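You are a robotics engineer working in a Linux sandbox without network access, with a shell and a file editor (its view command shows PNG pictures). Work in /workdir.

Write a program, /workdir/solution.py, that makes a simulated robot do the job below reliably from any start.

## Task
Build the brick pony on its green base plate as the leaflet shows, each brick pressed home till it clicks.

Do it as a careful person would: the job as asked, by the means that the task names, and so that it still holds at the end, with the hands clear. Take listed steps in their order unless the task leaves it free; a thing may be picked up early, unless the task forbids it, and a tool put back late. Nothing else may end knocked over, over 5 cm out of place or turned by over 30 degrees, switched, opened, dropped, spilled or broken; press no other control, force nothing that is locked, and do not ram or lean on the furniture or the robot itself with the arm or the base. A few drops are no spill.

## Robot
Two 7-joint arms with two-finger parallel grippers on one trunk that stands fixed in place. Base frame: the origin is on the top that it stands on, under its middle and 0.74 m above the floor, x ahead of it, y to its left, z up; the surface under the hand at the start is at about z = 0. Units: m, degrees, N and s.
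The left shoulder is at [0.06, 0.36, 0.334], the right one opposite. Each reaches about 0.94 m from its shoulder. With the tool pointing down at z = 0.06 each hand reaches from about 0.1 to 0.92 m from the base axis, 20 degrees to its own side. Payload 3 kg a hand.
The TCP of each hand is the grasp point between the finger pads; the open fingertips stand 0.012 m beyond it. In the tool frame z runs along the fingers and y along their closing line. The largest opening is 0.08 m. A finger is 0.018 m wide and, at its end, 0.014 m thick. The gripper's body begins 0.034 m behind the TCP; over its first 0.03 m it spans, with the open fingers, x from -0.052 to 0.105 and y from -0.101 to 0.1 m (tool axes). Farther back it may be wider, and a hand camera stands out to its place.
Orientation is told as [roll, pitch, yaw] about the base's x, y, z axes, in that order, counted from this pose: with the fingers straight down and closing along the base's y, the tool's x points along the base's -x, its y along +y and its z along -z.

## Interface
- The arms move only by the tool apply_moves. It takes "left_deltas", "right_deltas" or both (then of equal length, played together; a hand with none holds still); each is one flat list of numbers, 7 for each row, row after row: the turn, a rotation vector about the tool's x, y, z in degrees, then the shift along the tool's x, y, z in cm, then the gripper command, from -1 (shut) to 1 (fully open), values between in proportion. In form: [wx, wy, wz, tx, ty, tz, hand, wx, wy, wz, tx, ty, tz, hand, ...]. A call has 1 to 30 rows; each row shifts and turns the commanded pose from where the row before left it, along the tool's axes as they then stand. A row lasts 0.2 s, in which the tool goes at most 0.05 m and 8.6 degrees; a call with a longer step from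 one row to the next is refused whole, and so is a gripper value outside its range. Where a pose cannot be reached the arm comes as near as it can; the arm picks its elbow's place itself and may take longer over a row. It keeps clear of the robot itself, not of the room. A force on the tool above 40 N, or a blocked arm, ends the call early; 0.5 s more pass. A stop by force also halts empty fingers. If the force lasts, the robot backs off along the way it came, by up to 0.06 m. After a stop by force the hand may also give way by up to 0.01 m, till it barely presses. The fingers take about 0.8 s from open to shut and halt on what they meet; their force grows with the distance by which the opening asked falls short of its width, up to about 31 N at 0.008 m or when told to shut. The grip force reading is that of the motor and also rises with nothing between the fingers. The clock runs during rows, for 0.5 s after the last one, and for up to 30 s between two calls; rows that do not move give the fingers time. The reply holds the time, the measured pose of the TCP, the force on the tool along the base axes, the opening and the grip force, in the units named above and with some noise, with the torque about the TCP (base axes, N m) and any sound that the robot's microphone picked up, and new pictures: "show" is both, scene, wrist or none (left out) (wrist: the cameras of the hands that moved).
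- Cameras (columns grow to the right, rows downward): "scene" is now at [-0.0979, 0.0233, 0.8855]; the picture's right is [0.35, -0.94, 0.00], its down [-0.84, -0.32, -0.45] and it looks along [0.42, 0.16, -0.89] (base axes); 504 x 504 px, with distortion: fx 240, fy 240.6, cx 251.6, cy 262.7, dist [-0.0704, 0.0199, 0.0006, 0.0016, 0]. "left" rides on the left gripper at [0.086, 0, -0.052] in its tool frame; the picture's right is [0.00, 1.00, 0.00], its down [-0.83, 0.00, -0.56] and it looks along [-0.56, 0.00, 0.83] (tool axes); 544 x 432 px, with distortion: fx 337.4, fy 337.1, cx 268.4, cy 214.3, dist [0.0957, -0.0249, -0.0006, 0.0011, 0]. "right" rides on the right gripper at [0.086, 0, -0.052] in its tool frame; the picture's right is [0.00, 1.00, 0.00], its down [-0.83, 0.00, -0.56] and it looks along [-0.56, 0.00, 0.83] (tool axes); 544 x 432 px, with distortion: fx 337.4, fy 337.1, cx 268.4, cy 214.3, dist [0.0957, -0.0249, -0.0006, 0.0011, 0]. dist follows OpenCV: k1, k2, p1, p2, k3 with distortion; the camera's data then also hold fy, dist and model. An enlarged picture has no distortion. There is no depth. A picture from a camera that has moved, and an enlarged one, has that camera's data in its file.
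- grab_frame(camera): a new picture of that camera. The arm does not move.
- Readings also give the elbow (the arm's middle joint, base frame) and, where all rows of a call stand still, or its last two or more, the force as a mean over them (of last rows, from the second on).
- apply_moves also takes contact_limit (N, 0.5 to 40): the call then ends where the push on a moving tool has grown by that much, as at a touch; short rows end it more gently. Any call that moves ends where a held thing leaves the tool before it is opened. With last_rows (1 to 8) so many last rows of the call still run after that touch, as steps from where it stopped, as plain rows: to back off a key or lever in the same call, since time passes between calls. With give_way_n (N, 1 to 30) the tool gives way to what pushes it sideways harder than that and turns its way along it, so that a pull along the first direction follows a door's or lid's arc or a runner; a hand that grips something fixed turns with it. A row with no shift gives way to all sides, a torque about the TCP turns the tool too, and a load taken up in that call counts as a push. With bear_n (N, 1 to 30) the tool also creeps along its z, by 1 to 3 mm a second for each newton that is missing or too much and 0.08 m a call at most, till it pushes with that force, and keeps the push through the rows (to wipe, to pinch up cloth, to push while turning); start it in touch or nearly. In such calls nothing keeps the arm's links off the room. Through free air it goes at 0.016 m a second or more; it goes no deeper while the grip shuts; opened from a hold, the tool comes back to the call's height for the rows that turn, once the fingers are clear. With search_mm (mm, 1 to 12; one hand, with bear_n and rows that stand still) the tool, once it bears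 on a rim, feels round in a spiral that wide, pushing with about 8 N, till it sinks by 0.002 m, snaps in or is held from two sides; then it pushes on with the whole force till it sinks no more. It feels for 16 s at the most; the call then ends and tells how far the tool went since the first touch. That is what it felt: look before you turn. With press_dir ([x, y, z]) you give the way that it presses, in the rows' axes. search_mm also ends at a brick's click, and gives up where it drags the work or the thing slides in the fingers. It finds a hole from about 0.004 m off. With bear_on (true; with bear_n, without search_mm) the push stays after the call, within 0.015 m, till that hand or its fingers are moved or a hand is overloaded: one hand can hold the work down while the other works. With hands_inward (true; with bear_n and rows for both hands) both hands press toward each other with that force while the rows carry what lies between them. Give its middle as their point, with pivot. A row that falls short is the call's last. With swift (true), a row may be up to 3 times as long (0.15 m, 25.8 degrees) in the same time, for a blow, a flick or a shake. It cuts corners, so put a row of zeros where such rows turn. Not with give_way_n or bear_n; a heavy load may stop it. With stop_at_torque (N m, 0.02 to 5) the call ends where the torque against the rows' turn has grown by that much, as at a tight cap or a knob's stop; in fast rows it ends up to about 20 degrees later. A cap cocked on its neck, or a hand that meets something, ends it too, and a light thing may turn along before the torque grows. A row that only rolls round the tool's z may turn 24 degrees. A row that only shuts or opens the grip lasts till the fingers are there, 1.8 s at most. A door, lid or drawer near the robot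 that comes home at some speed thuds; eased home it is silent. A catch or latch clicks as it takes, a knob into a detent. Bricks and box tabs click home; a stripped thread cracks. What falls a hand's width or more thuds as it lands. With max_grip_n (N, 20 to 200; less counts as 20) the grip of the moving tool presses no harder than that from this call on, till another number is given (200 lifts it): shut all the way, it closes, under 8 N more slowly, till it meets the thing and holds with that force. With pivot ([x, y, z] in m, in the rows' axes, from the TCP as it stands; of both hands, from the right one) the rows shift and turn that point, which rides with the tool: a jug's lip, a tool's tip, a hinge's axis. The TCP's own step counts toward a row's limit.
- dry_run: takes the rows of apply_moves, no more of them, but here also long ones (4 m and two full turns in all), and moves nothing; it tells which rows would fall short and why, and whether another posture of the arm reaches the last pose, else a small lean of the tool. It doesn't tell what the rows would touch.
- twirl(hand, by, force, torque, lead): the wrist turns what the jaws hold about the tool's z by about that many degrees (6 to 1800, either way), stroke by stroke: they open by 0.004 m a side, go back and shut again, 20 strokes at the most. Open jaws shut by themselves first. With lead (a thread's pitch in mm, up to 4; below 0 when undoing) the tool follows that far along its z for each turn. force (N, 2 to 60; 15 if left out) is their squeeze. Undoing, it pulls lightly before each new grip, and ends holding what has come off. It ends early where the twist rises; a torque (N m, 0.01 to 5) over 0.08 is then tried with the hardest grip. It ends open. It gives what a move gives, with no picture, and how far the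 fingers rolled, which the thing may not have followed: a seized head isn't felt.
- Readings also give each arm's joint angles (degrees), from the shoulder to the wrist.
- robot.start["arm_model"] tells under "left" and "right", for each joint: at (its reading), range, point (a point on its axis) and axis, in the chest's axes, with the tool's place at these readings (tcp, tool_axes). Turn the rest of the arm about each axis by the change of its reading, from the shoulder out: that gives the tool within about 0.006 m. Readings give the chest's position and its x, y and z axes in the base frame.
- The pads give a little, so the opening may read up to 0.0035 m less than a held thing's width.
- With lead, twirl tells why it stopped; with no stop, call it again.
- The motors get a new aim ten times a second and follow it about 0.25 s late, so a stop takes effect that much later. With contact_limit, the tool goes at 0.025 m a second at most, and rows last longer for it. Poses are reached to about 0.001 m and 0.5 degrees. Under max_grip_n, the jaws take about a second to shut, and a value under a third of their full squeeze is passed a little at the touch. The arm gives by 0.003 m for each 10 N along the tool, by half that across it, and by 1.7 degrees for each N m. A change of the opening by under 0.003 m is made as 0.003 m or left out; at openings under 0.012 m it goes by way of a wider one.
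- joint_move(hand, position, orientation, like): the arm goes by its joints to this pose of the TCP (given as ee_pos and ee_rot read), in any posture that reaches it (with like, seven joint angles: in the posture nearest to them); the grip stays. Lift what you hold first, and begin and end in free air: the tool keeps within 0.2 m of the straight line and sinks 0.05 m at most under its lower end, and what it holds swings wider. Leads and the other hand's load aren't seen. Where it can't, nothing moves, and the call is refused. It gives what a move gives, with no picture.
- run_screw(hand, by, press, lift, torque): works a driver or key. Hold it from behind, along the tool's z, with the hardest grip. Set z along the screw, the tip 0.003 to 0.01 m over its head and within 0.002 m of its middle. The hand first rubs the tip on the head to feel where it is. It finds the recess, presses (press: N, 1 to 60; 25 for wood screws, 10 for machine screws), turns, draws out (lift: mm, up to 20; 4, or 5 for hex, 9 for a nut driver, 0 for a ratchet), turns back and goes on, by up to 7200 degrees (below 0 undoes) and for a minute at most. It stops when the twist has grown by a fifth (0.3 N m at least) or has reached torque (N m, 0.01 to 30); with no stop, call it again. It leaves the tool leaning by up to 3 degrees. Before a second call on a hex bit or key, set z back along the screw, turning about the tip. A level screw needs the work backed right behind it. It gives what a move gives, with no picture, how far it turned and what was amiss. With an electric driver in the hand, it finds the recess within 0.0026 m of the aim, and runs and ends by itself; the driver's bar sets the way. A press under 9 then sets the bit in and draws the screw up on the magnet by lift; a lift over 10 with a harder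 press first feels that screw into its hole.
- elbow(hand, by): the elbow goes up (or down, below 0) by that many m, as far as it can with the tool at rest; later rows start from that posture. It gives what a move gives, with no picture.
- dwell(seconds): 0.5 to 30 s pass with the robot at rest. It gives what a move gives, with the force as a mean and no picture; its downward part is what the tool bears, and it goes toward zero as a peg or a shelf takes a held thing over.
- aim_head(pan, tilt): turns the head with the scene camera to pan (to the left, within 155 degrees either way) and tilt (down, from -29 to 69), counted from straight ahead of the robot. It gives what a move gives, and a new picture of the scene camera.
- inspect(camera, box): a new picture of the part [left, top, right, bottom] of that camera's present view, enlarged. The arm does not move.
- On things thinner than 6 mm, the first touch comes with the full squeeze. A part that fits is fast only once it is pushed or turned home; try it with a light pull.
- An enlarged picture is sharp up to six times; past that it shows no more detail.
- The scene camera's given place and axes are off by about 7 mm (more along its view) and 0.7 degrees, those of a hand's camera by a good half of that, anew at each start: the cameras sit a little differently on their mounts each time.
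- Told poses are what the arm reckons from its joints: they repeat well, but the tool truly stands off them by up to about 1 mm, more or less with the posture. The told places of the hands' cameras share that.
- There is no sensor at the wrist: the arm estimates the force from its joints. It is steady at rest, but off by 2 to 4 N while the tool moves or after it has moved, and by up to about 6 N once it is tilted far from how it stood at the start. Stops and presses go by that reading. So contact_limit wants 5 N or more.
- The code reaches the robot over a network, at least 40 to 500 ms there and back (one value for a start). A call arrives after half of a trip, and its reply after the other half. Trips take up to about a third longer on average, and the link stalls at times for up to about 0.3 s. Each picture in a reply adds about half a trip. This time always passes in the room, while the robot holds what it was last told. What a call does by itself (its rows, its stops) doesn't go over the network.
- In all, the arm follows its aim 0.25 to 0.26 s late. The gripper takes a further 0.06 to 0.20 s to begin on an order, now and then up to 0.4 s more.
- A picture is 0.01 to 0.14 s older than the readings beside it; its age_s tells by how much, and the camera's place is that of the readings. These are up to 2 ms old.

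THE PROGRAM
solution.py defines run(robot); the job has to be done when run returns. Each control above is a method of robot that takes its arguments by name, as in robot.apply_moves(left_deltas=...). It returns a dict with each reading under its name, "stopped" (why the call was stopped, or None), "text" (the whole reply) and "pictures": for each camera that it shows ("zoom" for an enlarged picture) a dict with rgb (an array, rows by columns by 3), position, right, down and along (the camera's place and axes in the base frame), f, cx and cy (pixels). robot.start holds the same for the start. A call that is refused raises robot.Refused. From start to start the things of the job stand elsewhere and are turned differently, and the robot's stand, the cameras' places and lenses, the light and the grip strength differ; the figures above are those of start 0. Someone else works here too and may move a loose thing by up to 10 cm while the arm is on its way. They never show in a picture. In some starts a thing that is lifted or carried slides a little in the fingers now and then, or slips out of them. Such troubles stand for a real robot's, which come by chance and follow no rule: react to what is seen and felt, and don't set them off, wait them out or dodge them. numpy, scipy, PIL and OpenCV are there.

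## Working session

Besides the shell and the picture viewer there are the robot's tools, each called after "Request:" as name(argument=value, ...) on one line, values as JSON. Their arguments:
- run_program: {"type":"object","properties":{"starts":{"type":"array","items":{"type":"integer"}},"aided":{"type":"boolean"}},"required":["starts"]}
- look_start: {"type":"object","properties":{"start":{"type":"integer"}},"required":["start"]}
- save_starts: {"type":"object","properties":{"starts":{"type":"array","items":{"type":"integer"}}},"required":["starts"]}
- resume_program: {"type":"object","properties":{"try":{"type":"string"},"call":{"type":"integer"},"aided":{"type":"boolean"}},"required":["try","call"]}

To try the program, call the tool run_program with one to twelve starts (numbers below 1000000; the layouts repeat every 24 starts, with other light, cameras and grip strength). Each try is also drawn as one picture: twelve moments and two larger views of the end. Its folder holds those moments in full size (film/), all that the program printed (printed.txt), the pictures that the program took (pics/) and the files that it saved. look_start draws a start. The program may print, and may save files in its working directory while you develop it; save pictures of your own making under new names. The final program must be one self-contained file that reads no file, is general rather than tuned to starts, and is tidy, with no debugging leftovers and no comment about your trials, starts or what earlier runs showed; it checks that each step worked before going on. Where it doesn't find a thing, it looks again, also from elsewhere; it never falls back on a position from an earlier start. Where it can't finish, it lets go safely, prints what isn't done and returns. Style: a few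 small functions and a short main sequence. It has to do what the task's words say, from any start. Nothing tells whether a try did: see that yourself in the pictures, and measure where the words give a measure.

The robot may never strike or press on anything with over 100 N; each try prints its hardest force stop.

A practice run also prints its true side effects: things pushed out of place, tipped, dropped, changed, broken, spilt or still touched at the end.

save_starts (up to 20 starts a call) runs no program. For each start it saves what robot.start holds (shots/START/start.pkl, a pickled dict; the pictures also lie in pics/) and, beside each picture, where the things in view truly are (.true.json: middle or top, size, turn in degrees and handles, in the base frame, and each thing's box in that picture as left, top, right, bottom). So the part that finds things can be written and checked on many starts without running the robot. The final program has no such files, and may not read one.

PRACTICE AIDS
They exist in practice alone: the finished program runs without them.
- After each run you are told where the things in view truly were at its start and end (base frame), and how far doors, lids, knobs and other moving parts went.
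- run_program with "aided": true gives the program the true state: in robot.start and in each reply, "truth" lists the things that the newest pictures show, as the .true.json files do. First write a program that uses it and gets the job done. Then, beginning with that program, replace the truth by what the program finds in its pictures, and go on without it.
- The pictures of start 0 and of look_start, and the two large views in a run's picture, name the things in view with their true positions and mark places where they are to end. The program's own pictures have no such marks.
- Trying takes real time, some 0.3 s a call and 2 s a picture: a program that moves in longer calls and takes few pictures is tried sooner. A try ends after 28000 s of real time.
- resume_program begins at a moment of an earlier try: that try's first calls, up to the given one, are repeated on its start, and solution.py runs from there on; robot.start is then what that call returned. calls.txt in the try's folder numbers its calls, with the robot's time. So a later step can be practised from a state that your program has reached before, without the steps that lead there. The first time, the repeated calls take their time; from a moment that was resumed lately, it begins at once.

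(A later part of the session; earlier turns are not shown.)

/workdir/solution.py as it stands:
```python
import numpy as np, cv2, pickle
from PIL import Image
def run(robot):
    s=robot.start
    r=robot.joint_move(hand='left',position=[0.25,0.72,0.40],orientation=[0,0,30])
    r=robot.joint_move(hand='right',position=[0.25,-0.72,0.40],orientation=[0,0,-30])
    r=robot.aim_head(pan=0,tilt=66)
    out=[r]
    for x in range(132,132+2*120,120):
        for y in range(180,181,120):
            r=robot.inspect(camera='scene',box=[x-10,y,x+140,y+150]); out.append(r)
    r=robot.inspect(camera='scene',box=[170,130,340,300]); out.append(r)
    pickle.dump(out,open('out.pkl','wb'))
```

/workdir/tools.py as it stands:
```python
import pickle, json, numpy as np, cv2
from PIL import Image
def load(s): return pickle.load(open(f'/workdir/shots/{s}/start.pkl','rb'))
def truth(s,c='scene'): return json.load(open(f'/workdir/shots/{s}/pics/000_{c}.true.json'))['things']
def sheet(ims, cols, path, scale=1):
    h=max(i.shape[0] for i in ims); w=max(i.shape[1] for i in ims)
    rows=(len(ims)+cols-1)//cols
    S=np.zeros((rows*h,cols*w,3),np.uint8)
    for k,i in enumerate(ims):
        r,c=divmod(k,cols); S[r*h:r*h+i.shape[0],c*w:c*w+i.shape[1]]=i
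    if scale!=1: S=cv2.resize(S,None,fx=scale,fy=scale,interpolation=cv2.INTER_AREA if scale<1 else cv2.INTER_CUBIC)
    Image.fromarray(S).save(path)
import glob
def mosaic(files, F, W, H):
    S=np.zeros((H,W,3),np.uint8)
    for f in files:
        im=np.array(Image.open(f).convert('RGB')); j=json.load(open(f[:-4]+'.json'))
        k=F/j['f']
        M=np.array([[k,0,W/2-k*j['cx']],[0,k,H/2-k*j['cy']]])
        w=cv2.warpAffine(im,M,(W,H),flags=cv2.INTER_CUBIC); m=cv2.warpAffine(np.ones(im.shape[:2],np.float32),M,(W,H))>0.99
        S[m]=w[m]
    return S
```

View /workdir/v/a.png

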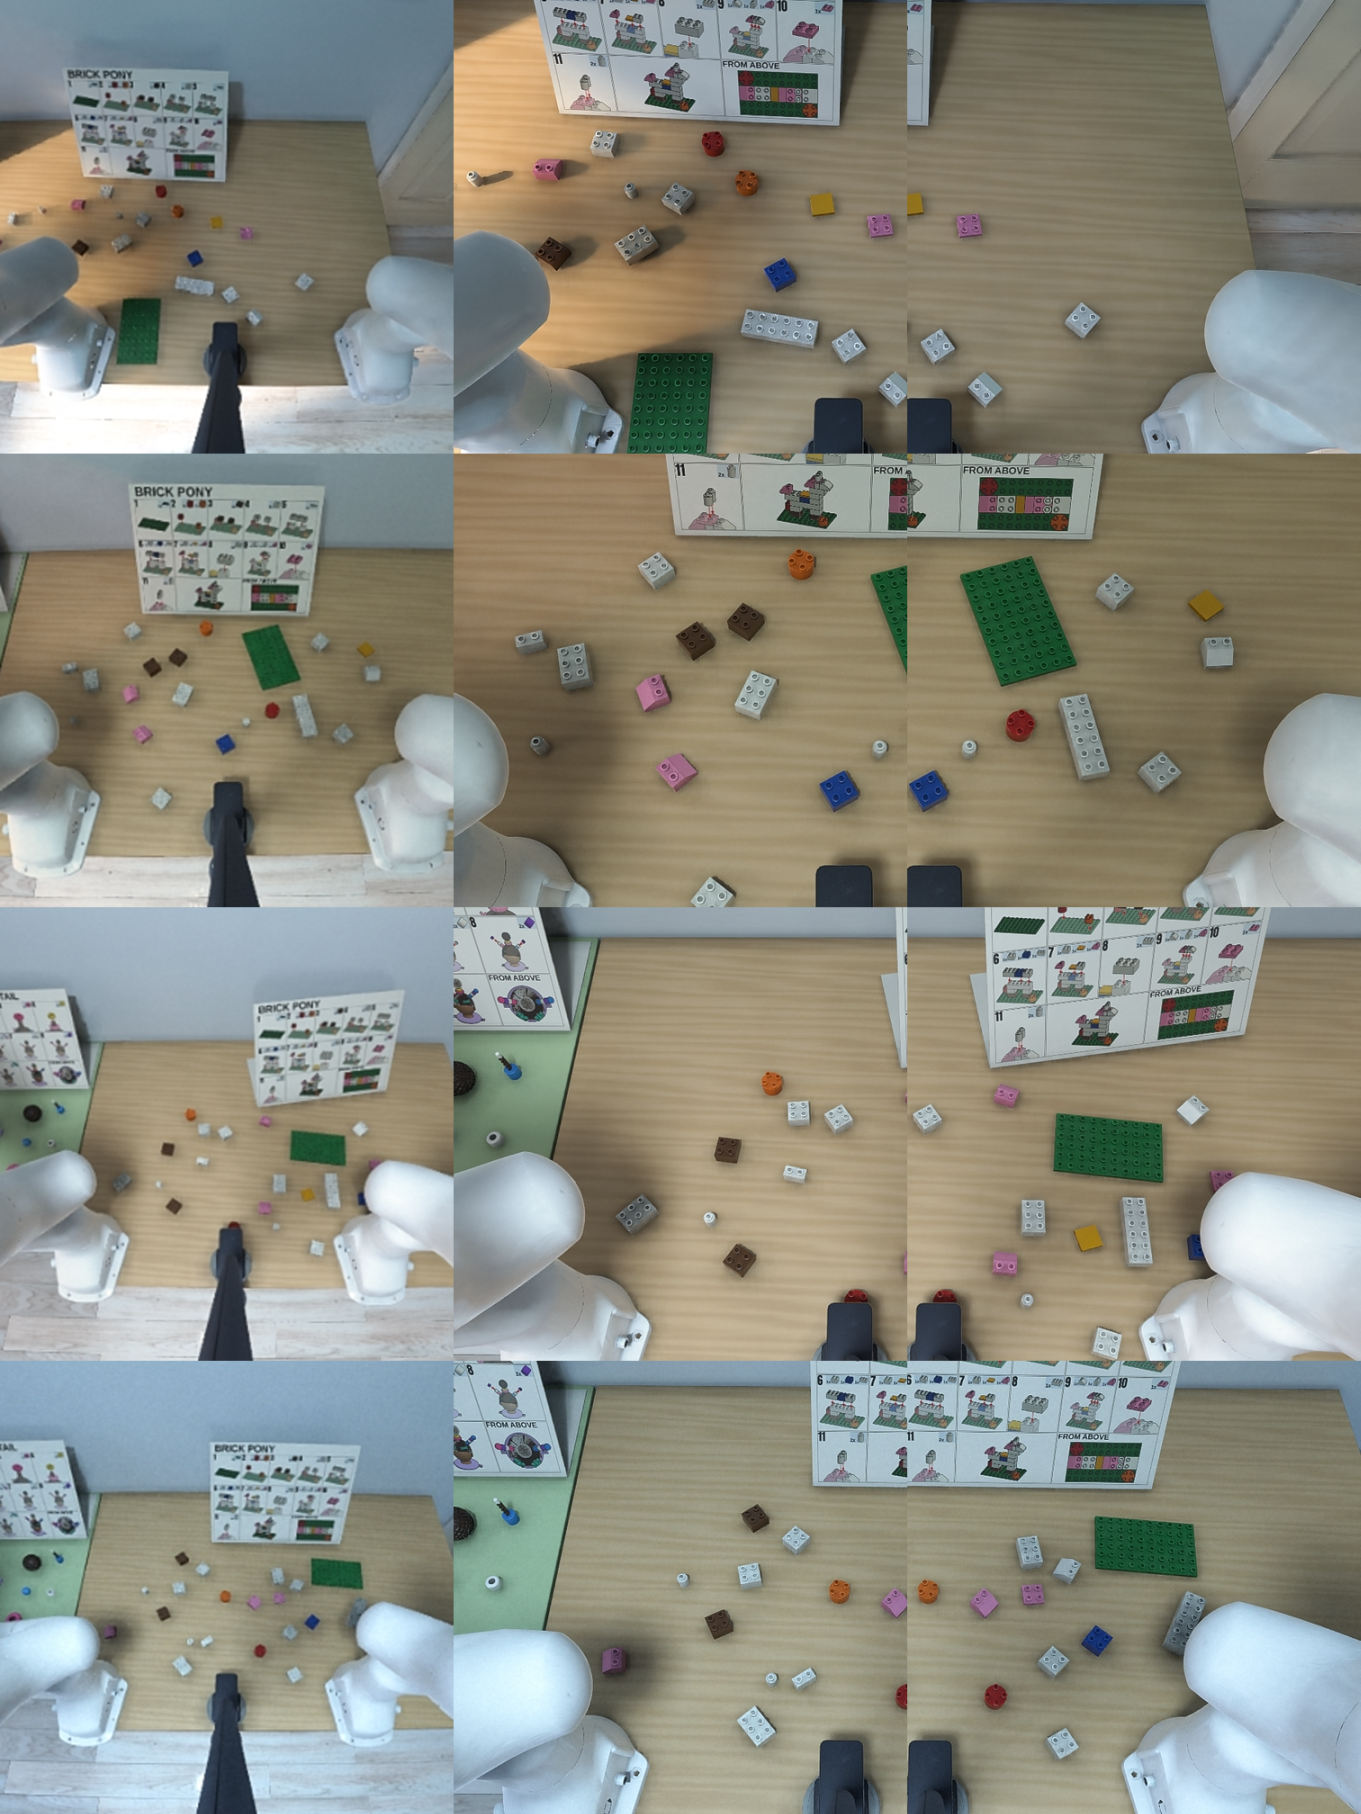

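```bash
cd /workdir; cat > mot.py <<'EOF'
import numpy as np, cv2, pickle
from scipy.spatial.transform import Rotation as Rot
DOWN=np.diag([-1.,1,-1])
def rpy(r,p,y): return Rot.from_euler('xyz',[r,p,y],degrees=True).as_matrix()@DOWN
def to_rpy(R): return Rot.from_matrix(R@DOWN).as_euler('xyz',degrees=True)
class Arm:
    def __init__(s,robot,side):
        s.robot,s.side=robot,side; s.read(robot.start); s.cp,s.cR=s.p.copy(),s.R.copy(); s.grip=1
    def read(s,r):
        s.r=r; s.p=np.array(r[s.side+'_ee_pos']); s.R=rpy(*r[s.side+'_ee_rot']); return r
    def rows(s,p,R,step=0.04,p0=None,R0=None,grip=None):
        p0=s.cp if p0 is None else p0; R0=s.cR if R0 is None else R0
        if grip is not None: s.grip=grip
        w=Rot.from_matrix(R0.T@R).as_rotvec(); d=np.array(p)-p0
        n=max(1,int(np.ceil(max(np.linalg.norm(d)/step,np.degrees(np.linalg.norm(w))/8))))
        out=[]
        for i in range(n):
            Ri=R0@Rot.from_rotvec(w*i/n).as_matrix()
            out+=list(np.degrees(w/n))+list(Ri.T@d/n*100)+[s.grip]
        return [float(x) for x in out]
    def go(s,p,R=None,step=0.04,still=0,grip=None,**kw):
        R=s.cR if R is None else R
        rows=s.rows(p,R,step,grip=grip)+[0,0,0,0,0,0,s.grip]*still
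        for i in range(0,len(rows),210):
            r=s.read(s.robot.apply_moves(**{s.side+'_deltas':rows[i:i+210]},**kw))
        s.cp,s.cR=np.array(p,float),R
        return r
    def err(s,tag=''):
        print(tag,'t',s.r['t'],'dp mm',np.round((s.p-s.cp)*1000,2),'dR',np.round(Rot.from_matrix(s.R@s.cR.T).as_rotvec(degrees=True),2),'F',s.r[s.side+'_force'],'gap',s.r[s.side+'_finger_gap'],s.r[s.side+'_grasp_force'],s.r['stopped'])
EOF
cat mot.py > solution.py; cat >> solution.py <<'EOF'
def run(robot):
    L=Arm(robot,'left'); out=[]
    r=robot.joint_move(hand='right',position=[0.25,-0.72,0.40],orientation=[0,0,-30])
    C=np.array([0.304,0.082,0])
    L.go([0.35,0.2,0.25],rpy(0,0,0)); L.err()
    for d,o in [((0,0,.1),(0,0,0)),((0,0,.06),(0,0,-50)),((0,0,.06),(0,0,50)),((0.06,0,.10),(0,25,0)),((0,0,.06),(0,0,-100)),((0,0,.05),(0,0,-12))]:
        r=L.go(C+d,rpy(*o),still=2,show='wrist'); L.err(); out.append(r)
    print(r['text']); print(list(r.keys()))
    for i in range(3):
        r=L.go(L.cp,still=2); L.err('still')
    for i in range(3):
        r=L.go(L.cp+[0.0005,0,0],still=2); L.err('+x')
    for i in range(3):
        r=L.go(L.cp+[0,-0.0005,0],still=2); L.err('-y')
    out.append(robot.inspect(camera='left',box=[136,108,408,324]))
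    out.append(robot.inspect(camera='left',box=[0,0,544,432]))
    print(out[-1]['text'], list(out[-1].keys()))
    L.go([0.226,-0.065,0.08],rpy(0,0,-22),still=2); L.err()
    out.append(L.go([0.226,-0.065,0.045],still=2,show='wrist')); L.err()
    out.append(robot.inspect(camera='left',box=[136,108,408,324]))
    out.append(L.go([0.226,-0.065,0.018],still=2,show='wrist')); L.err()
    out.append(L.go([0.226,-0.065,0.018],grip=-1,show='wrist')); L.err()
    out.append(L.go([0.226,-0.065,0.08],still=2,show='wrist')); L.err()
    out.append(robot.inspect(camera='left',box=[136,216,408,432]))
    print(robot.dry_run(left_deltas=L.rows([0.174,-0.364,0.1],rpy(0,0,-90),step=0.1))['text'])
    print(robot.dry_run(left_deltas=[0,0,0,20,30,0,-1]))
    pickle.dump(out,open('out.pkl','wb'))
EOF
```

```text
(no output)
```

Request:
run_program(starts=[1])

```text
start 1: the program ran to its end; ended at 50 s after 28 calls; force stops 0; side effects: pony is still touched; picture: runs/007_start1/film.png
truly, at the start (base frame, m): green base plate middle [0.304, 0.082, 0.005], turned 78.0 degrees; red round brick middle [0.427, -0.011, 0.012], turned -46.0 degrees; brown two-by-two brick middle [0.115, 0.131, 0.012], turned 125.0 degrees; brown two-by-two brick middle [0.367, 0.257, 0.012], turned 109.0 degrees; white two-by-two brick middle [0.226, -0.065, 0.012], turned -22.0 degrees; white two-by-two brick middle [0.392, -0.07, 0.012], turned -147.0 degrees; white two-by-six brick middle [0.188, -0.213, 0.012], turned 134.0 degrees; white two-by-three brick middle [0.177, 0.222, 0.012], turned -5.0 degrees; blue two-by-two brick middle [0.316, -0.091, 0.012], turned 92.0 degrees; white two-by-two brick middle [0.488, 0.474, 0.012], turned -16.0 degrees; pink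 two-by-two sloped brick middle [0.173, 0.292, 0.012], turned -25.0 degrees; yellow two-by-two building tile middle [0.422, -0.29, 0.003], turned 141.0 degrees; white two-by-two brick middle [0.284, 0.375, 0.012], turned -35.0 degrees; white two-by-three brick middle [0.497, 0.381, 0.012], turned -157.0 degrees; pink two-by-two sloped brick middle [0.404, 0.34, 0.012], turned 64.0 degrees; white one-by-two brick middle [0.236, 0.268, 0.012], turned 167.0 degrees
truly, at the end (base frame, m): green base plate middle [0.304, 0.082, 0.005], turned 78.0 degrees; orange round brick middle [0.174, 0.416, 0.012], turned 45.0 degrees; red round brick middle [0.427, -0.011, 0.012], turned -46.0 degrees; brown two-by-two brick middle [0.115, 0.131, 0.012], turned 125.0 degrees; brown two-by-two brick middle [0.367, 0.257, 0.012], turned 109.0 degrees; white two-by-two brick middle [0.226, -0.065, 0.074], turned -22.0 degrees; white two-by-two brick middle [0.392, -0.07, 0.012], turned -147.0 degrees; white two-by-six brick middle [0.188, -0.213, 0.012], turned 134.0 degrees; white two-by-three brick middle [0.177, 0.222, 0.012], turned -5.0 degrees; white two-by-two brick middle [0.488, 0.474, 0.012], turned -16.0 degrees; pink two-by-two sloped brick middle [0.173, 0.292, 0.012], turned -25.0 degrees; yellow two-by-two building tile middle [0.422, -0.29, 0.003], turned 141.0 degrees; white two-by-two brick middle [0.284, 0.375, 0.012], turned -35.0 degrees; white two-by-three brick middle [0.497, 0.381, 0.012], turned -157.0 degrees; pink two-by-two sloped brick middle [0.404, 0.34, 0.012], turned 64.0 degrees; white one-by-two brick middle [0.236, 0.268, 0.012], turned 167.0 degrees
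 1.0]]
head pan, tilt: [5.2, 65.6]
['stopped', 'text', 't', 'left_ee_pos', 'left_ee_rot', 'left_force', 'left_mean force', 'left_ft_torque', 'left_finger_gap', 'left_grasp_force', 'left_joint angles', 'left_elbow', 'right_ee_pos', 'right_ee_rot', 'right_force', 'right_mean force', 'right_ft_torque', 'right_finger_gap', 'right_grasp_force', 'right_joint angles', 'right_elbow', "left joints allow a turn about the tool's z of", 'chest position', 'chest axes', 'head pan, tilt', 'pictures']
still t 26.4 dp mm [ 0.6 -0.4  0.6] dR [ 0.14  0.17 -0.3 ] F [1.5, 2.8, -1.2] gap 0.0799 0.0 None
still t 27.8 dp mm [ 0.6 -0.4  0.6] dR [ 0.14  0.17 -0.3 ] F [1.5, 2.9, -1.1] gap 0.0799 0.2 None
still t 29.2 dp mm [ 0.6 -0.4  0.6] dR [ 0.14  0.17 -0.3 ] F [1.4, 2.8, -1.1] gap 0.0799 0.0 None
+x t 30.7 dp mm [ 0.1 -0.4  0.6] dR [ 0.14  0.17 -0.3 ] F [1.4, 2.8, -1.1] gap 0.0799 0.0 None
+x t 32.1 dp mm [ 0.5 -0.3  0.6] dR [ 0.14  0.17 -0.3 ] F [1.1, 1.8, -0.5] gap 0.0799 0.1 None
+x t 33.5 dp mm [ 0.  -0.3  0.7] dR [ 0.14  0.17 -0.3 ] F [1.2, 1.8, -0.5] gap 0.0799 0.0 None
-y t 34.9 dp mm [0.  0.2 0.7] dR [ 0.14  0.17 -0.3 ] F [1.1, 1.8, -0.4] gap 0.0799 0.1 None
-y t 36.3 dp mm [ 0.  -0.4  0.7] dR [ 0.14  0.17 -0.3 ] F [1.1, 1.9, -0.6] gap 0.0799 0.1 None
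-y t 37.7 dp mm [0.1 0.1 0.7] dR [ 0.14  0.17 -0.3 ] F [1.0, 2.0, -0.6] gap 0.0799 0.0 None
1.04 times; it has an f, cx and cy of its own ['stopped', 'text', '1.04 times; it has an f, cx and cy of its own', 'pictures']
 t 40.9 dp mm [-0.1  0.   0.4] dR [-0.13 -0.06 -0.  ] F [2.0, 1.8, -0.8] gap 0.0799 0.1 None
 t 42.3 dp mm [-0.3  0.   0.6] dR [-0.13 -0.06 -0.  ] F [2.2, 1.9, 0.2] gap 0.0799 0.1 None
 t 44.4 dp mm [-0.3  0.3 -0.2] dR [-0.13 -0.06 -0.  ] F [1.1, 2.5, -0.3] gap 0.0799 0.0 None
 t 46.3 dp mm [-0.2  0.3 -0.1] dR [-0.13 -0.06 -0.  ] F [1.1, 2.4, -0.2] gap 0.031 38.3 None
 t 48.2 dp mm [0.2 0.1 0.5] dR [-0.13 -0.06 -0.  ] F [1.2, 3.2, -0.5] gap 0.031 37.8 None
left hand would fall short: row 5, 6, 7, 8, 9 (row 5: the arm would meet the robot's body; short by 0.023 m and 5.0 degrees; no clear posture reaches the last pose from here)
{'stopped': None, 'text': 'left hand would fall short: row 1 (row 1: joint 4 at its end (1 is at the shoulder); short by 0.151 m and 0.0 degrees; no clear posture reaches the last pose from here)', 'left hand would fall short': 'row 1 (row 1: joint 4 at its end (1 is at the shoulder); short by 0.151 m and 0.0 degrees; no clear posture reaches the last pose from here)', 'pictures': {}}
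```

```bash
cd /workdir; head -32 runs/007_start1/printed.txt | cut -c1-200; python3 -c "
from tools import *
o=pickle.load(open('runs/007_start1/out.pkl','rb'))
ims=[list(r['pictures'].values())[0]['rgb'] for r in o]
print([i.shape for i in ims])
sheet([ims[i] for i in (0,1,3,5,6,8,9,10,11,12,13)],3,'v/a.png')
print({k:v for k,v in o[7]['pictures']['zoom'].items() if k!='rgb'})
print({k:v for k,v in o[6]['pictures']['zoom'].items() if k!='rgb'})
"

```

```text
 t 5.5 dp mm [-0.2  0.   0.6] dR [ 0.2 -0.1  0.1] F [3.8, 2.4, -1.6] gap 0.0799 0.0 None
 t 7.7 dp mm [-0.1  0.3  0.5] dR [0. 0. 0.] F [2.6, 1.9, 0.0] gap 0.0799 0.0 None
 t 10.5 dp mm [ 0.3 -0.4  0. ] dR [ 0.   0.  -0.2] F [0.8, 3.2, 0.7] gap 0.0799 0.2 None
 t 14.4 dp mm [ 0.  -0.3  0.2] dR [0.  0.  0.1] F [2.2, 3.0, -0.7] gap 0.0799 0.1 None
 t 17.2 dp mm [0.3 0.1 0.5] dR [-0.   0.1  0.1] F [2.2, 2.1, -2.4] gap 0.0799 0.1 None
 t 21.2 dp mm [ 0.4 -0.4  0. ] dR [ 0.   0.  -0.1] F [3.7, 3.4, -0.5] gap 0.0799 0.1 None
 t 24.7 dp mm [ 0.6 -0.5  0.6] dR [ 0.14  0.17 -0.3 ] F [1.4, 2.8, -1.1] gap 0.0799 0.0 None
t: 24.7
left_ee_pos: [0.3046, 0.0815, 0.0506]
left_ee_rot: [0.1, 0.2, -12.3]
left_force: [1.4, 2.8, -1.1]
left_mean force: [1.69, 2.69, -0.98]
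left_ft_torque: [-0.4, 0.22, 0.02]
left_finger_gap: 0.0799
left_grasp_force: 0.0
left_joint angles: [20.3, 13.5, 21.5, 158.4, -28.6, 10.4, 57.2]
left_elbow: [0.1888, 0.2799, 0.6231]
right_ee_pos: [0.2504, -0.72, 0.4001]
right_ee_rot: [-0.1, 0.2, -29.8]
right_force: [0.1, -0.8, 2.0]
right_mean force: [0.09, -0.89, 1.92]
right_ft_torque: [0.25, -0.05, -0.06]
right_finger_gap: 0.0799
right_grasp_force: 0.1
right_joint angles: [-8.3, -39.5, -43.4, 134.5, -26.7, 78.0, -8.6]
right_elbow: [-0.1009, -0.394, 0.6159]
left joints allow a turn about the tool's z of: [300.0, -130.0]
chest position: [-0.0, -0.0001, 0.3339]
chest axes: [[1.0, 0.0, 0.0], [0.0, 1.0, 0.0], [0.0, 0.0, 1.0]]
head pan, tilt: [5.2, 65.6]
['stopped', 'text', 't', 'left_ee_pos', 'left_ee_rot', 'left_force', 'left_mean force', 'left_ft_torque', 'left_finger_gap', 'left_grasp_force', 'left_joint angles', 'left_elbow', 'right_ee_pos', 'rig
still t 26.4 dp mm [ 0.6 -0.4  0.6] dR [ 0.14  0.17 -0.3 ] F [1.5, 2.8, -1.2] gap 0.0799 0.0 None
[(432, 544, 3), (432, 544, 3), (432, 544, 3), (432, 544, 3), (432, 544, 3), (432, 544, 3), (435, 544, 3), (435, 544, 3), (432, 544, 3), (435, 544, 3), (432, 544, 3), (432, 544, 3), (432, 544, 3), (435, 544, 3)]
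{'position': array([0.2214, 0.0992, 0.1027]), 'right': array([0.213 , 0.9771, 0.0027]), 'down': array([ 0.8099, -0.1781,  0.5588]), 'along': array([ 0.5465, -0.1168, -0.8293]), 'f': 350.9, 'cx': 269.2, 'cy': 215.7, 'age_s': 0.14}
{'position': array([0.2214, 0.0992, 0.1027]), 'right': array([0.213 , 0.9771, 0.0027]), 'down': array([ 0.8099, -0.178 ,  0.5588]), 'along': array([ 0.5465, -0.1168, -0.8293]), 'f': 684.6, 'cx': 265.2, 'cy': 214.1, 'age_s': 0.138}
```

View /workdir/v/a.png

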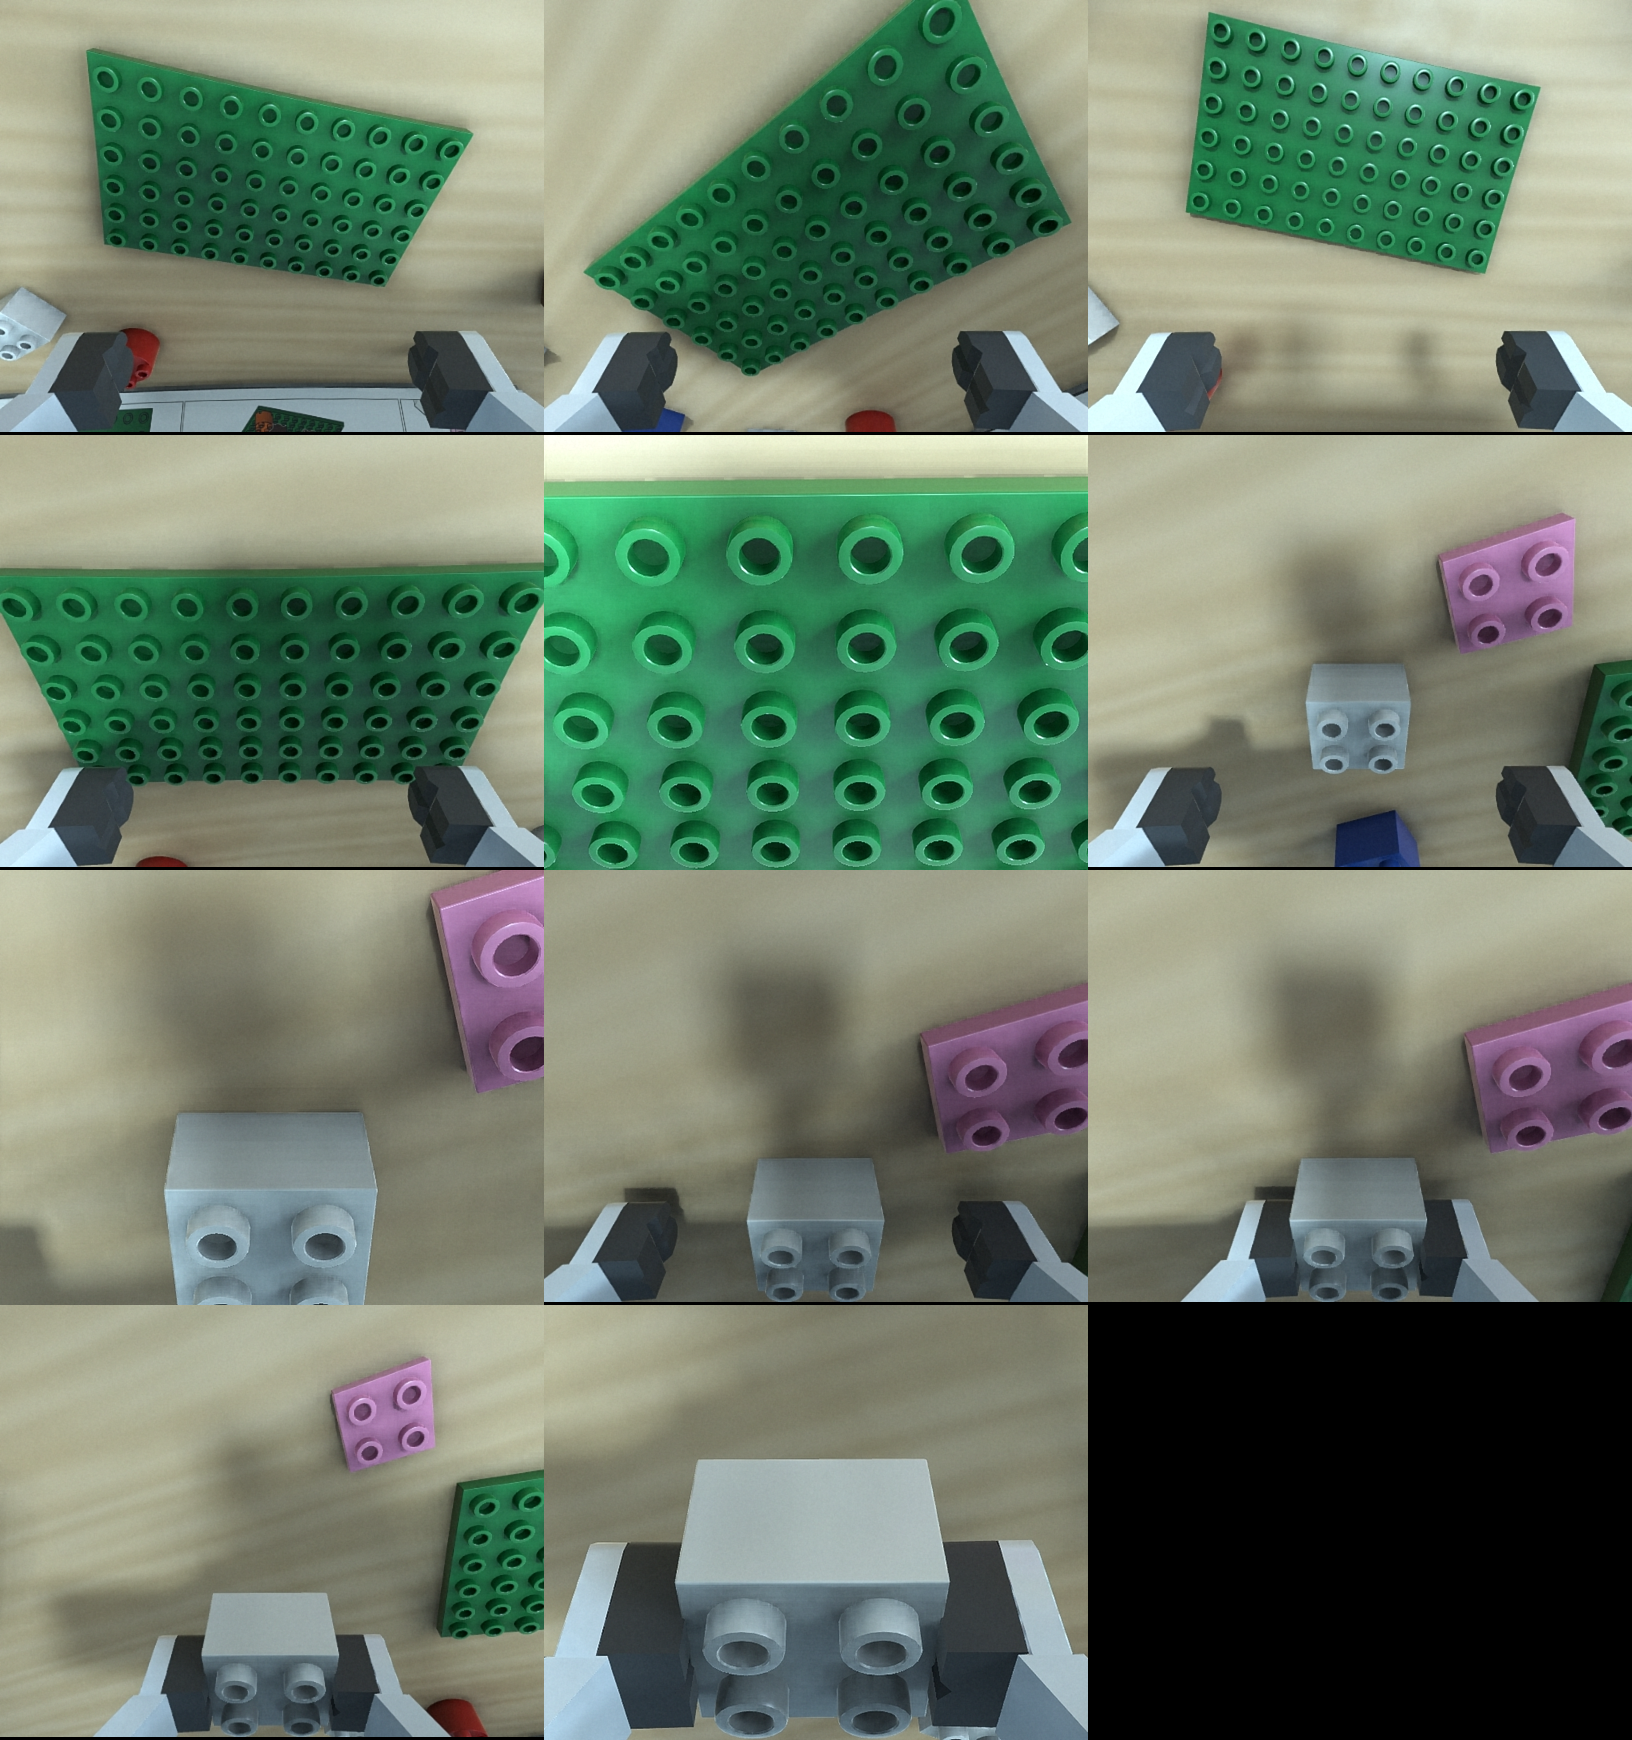

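```bash
cd /workdir
cat > kin.py <<'EOF'
import numpy as np
from scipy.spatial.transform import Rotation as Rot
class Kin:
    def __init__(s,start,side):
        m=start['arm_model'][side]; c=np.array(start['chest position'])
        s.at=np.radians(m['at']); s.lim=np.radians(m['range']); s.pt=np.array(m['point'])+c
        s.ax=np.array(m['axis']); s.ax/=np.linalg.norm(s.ax,axis=1)[:,None]
        s.tcp=np.array(m['tcp'])+c; s.R=Rot.from_matrix(np.array(m['tool_axes']).T).as_matrix()
        s.sg=1 if side=='left' else -1
    def fk(s,q):
        q=np.atleast_2d(q); n=len(q); R=np.tile(np.eye(3),(n,1,1)); t=np.zeros((n,3)); P=[];A=[]
        for j in range(7):
            P.append(R@s.pt[j]+t); A.append(R@s.ax[j])
            R=R@Rot.from_rotvec(np.outer(q[:,j]-s.at[j],s.ax[j])).as_matrix(); t=P[-1]-R@s.pt[j]
        return R@s.tcp+t,R@s.R,np.stack(P,1),np.stack(A,1)
    def ik(s,p,R,q,iters=40):
        q=np.atleast_2d(q).copy()
        for _ in range(iters):
            fp,fR,P,A=s.fk(q)
            e=np.c_[p-fp,0.3*Rot.from_matrix(R@fR.transpose(0,2,1)).as_rotvec()]
            J=np.concatenate([np.cross(A,fp[:,None]-P),0.3*A],2)
            dq=(J@np.linalg.solve(J.transpose(0,2,1)@J+1e-4*np.eye(6),e[...,None]))[...,0]
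            q=np.clip(q+dq/np.maximum(1,np.abs(dq).max(1,keepdims=True)/0.4),s.lim[:,0]+0.05,s.lim[:,1]-0.05)
        return q,np.linalg.norm(e,axis=1)
    def seed(s,p,yaw):
        az=np.degrees(np.arctan2(p[1]-s.pt[0][1],p[0]-s.pt[0][0]))
        j7=(s.sg*(yaw-az)+225)%360-225
        return np.radians([-s.sg*az,0,0,130,0,45,j7])
EOF
cat mot.py kin.py > solution.py; cat >> solution.py <<'EOF'
def run(robot):
    K={s:Kin(robot.start,s) for s in ('left','right')}; out=[robot.start]
    def jm(side,p,o):
        q,e=K[side].ik(np.array(p),rpy(*o),K[side].seed(p,o[2]))
        try:
            r=robot.joint_move(hand=side,position=[float(x) for x in p],orientation=[float(x) for x in o],like=np.degrees(q[0]).tolist())
        except robot.Refused as ex:
            print('refused',side,p,o,ex); return False
        print(side,np.round(p,2),np.round(np.degrees(q[0])),r[side+'_joint angles'],r['t'],r['stopped']); return True
    for side,sg in (('left',1),('right',-1)):
        jm(side,[0.25,0.66*sg,0.38],[0,0,57*sg])
    robot.aim_head(pan=0,tilt=58)
    out.append(robot.inspect(camera='scene',box=[140,120,364,344]))
    for side,sg in (('left',1),('right',-1)):
        for az,rad in ((85,.30),(35,.34),(-5,.30),(-38,.47),(-68,.32)):
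            a=np.radians(az*sg)
            if jm(side,[0.06+rad*np.cos(a),0.36*sg+rad*np.sin(a),0.27],[0,30,az*sg]):
                out.append(robot.grab_frame(camera=side))
        jm(side,[0.25,0.66*sg,0.38],[0,0,57*sg])
    pickle.dump(out,open('out.pkl','wb'))
EOF
```

```text
(no output)
```

Request:
run_program(starts=[0])

```text
start 0: the program ran to its end; ended at 35 s after 26 calls; force stops 0; side effects: none; picture: runs/008_start0/film.png
truly, at the start (base frame, m): green base plate middle [0.072, 0.21, 0.005], turned 1.0 degrees; orange round brick middle [0.4, 0.135, 0.012], turned -102.0 degrees; red round brick middle [0.465, 0.188, 0.012], turned -171.0 degrees; brown two-by-two brick middle [0.288, 0.391, 0.012], turned -32.0 degrees; brown two-by-two brick middle [0.278, 0.461, 0.012], turned -43.0 degrees; white two-by-two brick middle [0.16, -0.012, 0.012], turned 124.0 degrees; white two-by-two brick middle [0.198, -0.201, 0.012], turned 48.0 degrees; white two-by-six brick middle [0.184, 0.078, 0.012], turned 80.0 degrees; white two-by-three brick middle [0.302, 0.279, 0.012], turned 128.0 degrees; blue two-by-two brick middle [0.26, 0.081, 0.012], turned -58.0 degrees; white two-by-two brick middle [0.464, 0.346, 0.012], turned -8.0 degrees; pink two-by-two sloped brick middle [0.3, 0.64, 0.012], turned 67.0 degrees; yellow two-by-two building tile middle [0.37, 0.027, 0.003], turned -171.0 degrees; white two-by-two brick middle [0.374, 0.229, 0.012], turned 58.0 degrees; pink two-by-two sloped brick middle [0.424, 0.422, 0.012], turned -2.0 degrees; white one-by-two brick middle [0.373, 0.602, 0.012], turned -2.0 degrees
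truly, at the end (base frame, m): green base plate middle [0.072, 0.21, 0.005], turned 1.0 degrees; orange round brick middle [0.4, 0.135, 0.012], turned -102.0 degrees; red round brick middle [0.465, 0.188, 0.012], turned -171.0 degrees; brown two-by-two brick middle [0.288, 0.391, 0.012], turned -32.0 degrees; white two-by-two brick middle [0.16, -0.012, 0.012], turned 124.0 degrees; white two-by-two brick middle [0.198, -0.201, 0.012], turned 48.0 degrees; white two-by-six brick middle [0.184, 0.078, 0.012], turned 80.0 degrees; white two-by-three brick middle [0.302, 0.279, 0.012], turned 128.0 degrees; blue two-by-two brick middle [0.26, 0.081, 0.012], turned -58.0 degrees; white two-by-two brick middle [0.464, 0.346, 0.012], turned -8.0 degrees; yellow two-by-two building tile middle [0.37, 0.027, 0.003], turned -171.0 degrees; white two-by-two brick middle [0.374, 0.229, 0.012], turned 58.0 degrees; pink two-by-two sloped brick middle [0.424, 0.422, 0.012], turned -2.0 degrees; white two-by-two sloped brick middle [0.107, -0.072, 0.012], turned -44.0 degrees; pink two-by-two building plate middle [0.338, -0.055, 0.005], turned -82.0 degrees; white round brick middle [0.387, 0.298, 0.012], turned -172.0 degrees
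left [0.25 0.66 0.38] [-58. -37.  -0. 146.  -0.  71.  -1.] [-56.9, -36.8, -0.7, 146.1, -0.5, 70.6, -0.1] 1.9 None
right [ 0.25 -0.66  0.38] [-58. -37.  -0. 146.  -0.  71.  -1.] [-57.0, -36.7, -0.7, 146.1, -0.2, 70.5, -0.7] 5.2 None
left [0.09 0.66 0.27] [-85. -20.  -0. 147.  -0.  83.   0.] [-82.4, -19.5, -2.7, 146.8, -0.5, 82.9, 0.5] 8.3 None
left [0.34 0.56 0.27] [-35. -13.  -0. 140.  -0.  83.   0.] [-34.4, -12.6, -0.5, 139.9, -0.3, 82.7, 0.3] 10.5 None
left [0.36 0.33 0.27] [  5. -20.  -0. 147.  -0.  83.  -0.] [4.9, -19.7, 0.2, 146.9, -0.1, 82.8, -0.1] 12.4 None
left [0.43 0.07 0.27] [ 38.   9.  -0. 114.  -0.  87.  -0.] [36.0, 8.8, 2.1, 114.3, -0.5, 86.8, 0.4] 15.0 None
left [0.18 0.06 0.27] [ 68. -16.  -0. 143.  -0.  83.  -0.] [65.6, -16.0, 2.2, 143.4, 0.4, 82.6, -0.7] 17.4 None
left [0.25 0.66 0.38] [-58. -37.  -0. 146.  -0.  71.  -1.] [-56.8, -36.7, -0.8, 146.1, -0.4, 70.5, -0.3] 21.7 None
right [ 0.09 -0.66  0.27] [-85. -20.  -0. 147.   0.  83.   0.] [-82.8, -19.7, -2.2, 146.9, -0.4, 82.7, 0.7] 23.2 None
right [ 0.34 -0.56  0.27] [-35. -13.  -0. 140.   0.  83.   0.] [-34.4, -12.5, -0.6, 139.8, -0.1, 82.8, 0.0] 25.6 None
right [ 0.36 -0.33  0.27] [  5. -20.  -0. 147.   0.  83.   0.] [4.9, -19.7, 0.1, 146.8, 0.1, 82.8, 0.1] 27.6 None
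right [ 0.43 -0.07  0.27] [ 38.   9.  -0. 114.  -0.  87.  -0.] [36.4, 9.0, 1.7, 114.0, -0.2, 87.1, 0.4] 29.3 None
right [ 0.18 -0.06  0.27] [ 68. -16.  -0. 143.  -0.  83.  -0.] [65.6, -16.1, 2.4, 143.4, 0.4, 82.7, -0.3] 31.0 None
right [ 0.25 -0.66  0.38] [-58. -37.  -0. 146.  -0.  71.  -1.] [-56.9, -36.5, -0.6, 145.9, -0.4, 70.8, -0.2] 35.3 None
```

```bash
cd /workdir; python3 -c "
from tools import *
o=pickle.load(open('runs/008_start0/out.pkl','rb'))
ims=[list(r['pictures'].values())[0]['rgb'] for r in o[1:]]
sheet(ims,4,'v/a.png',0.8)
"

```

```text
(no output)
```

View /workdir/v/a.png

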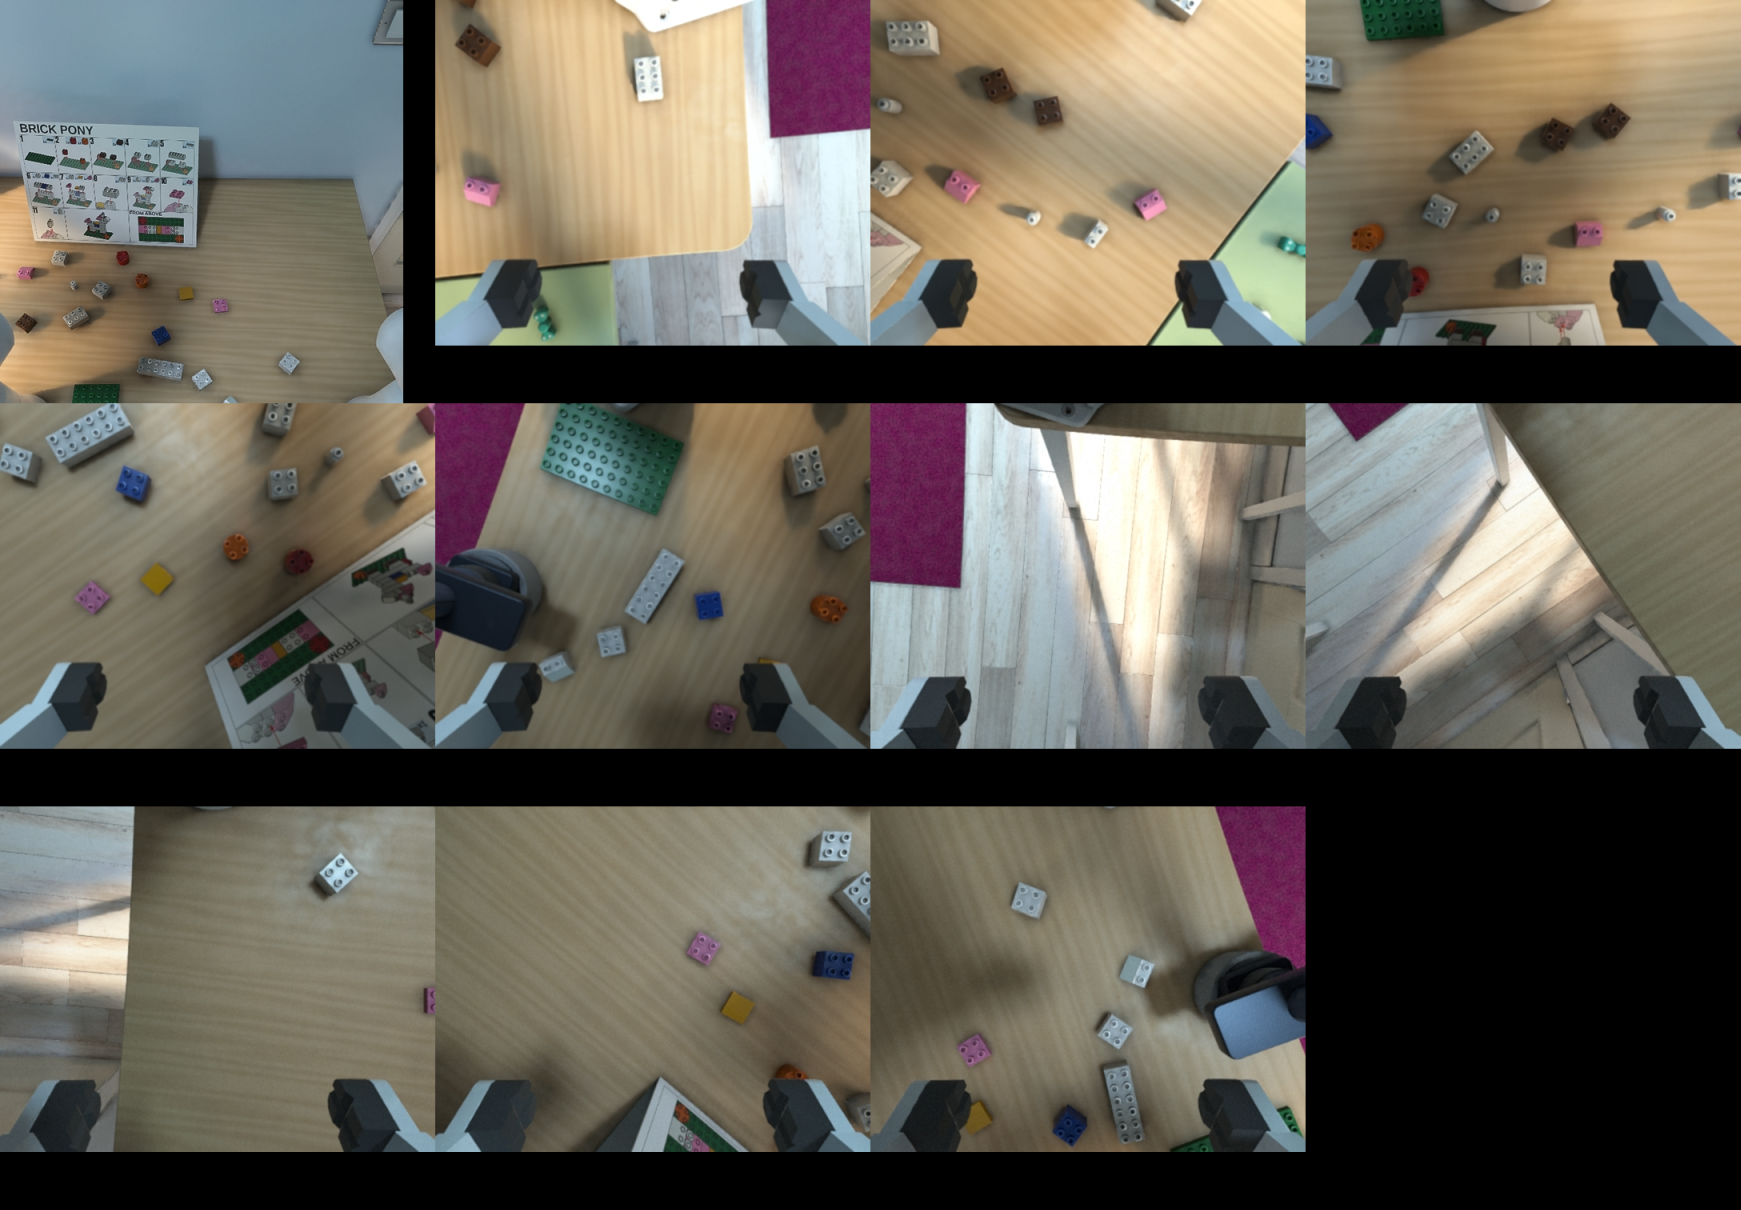

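```bash
cd /workdir; python3 - <<'EOF'
s=open('solution.py').read()
s=s.replace("((85,.30),(35,.34),(-5,.30),(-38,.47),(-68,.32))","((80,.31,38),(32,.38,36),(-8,.32,40),(-36,.49,34),(-66,.34,38))").replace("for az,rad in","for az,rad,pit in").replace("[0,30,az*sg]","[0,pit,az*sg]")
s=s.replace("print(side,np.round(p,2),np.round(np.degrees(q[0])),r[side+'_joint angles'],r['t'],r['stopped']); return True","return True")
open('solution.py','w').write(s)
EOF
```

```text
(no output)
```

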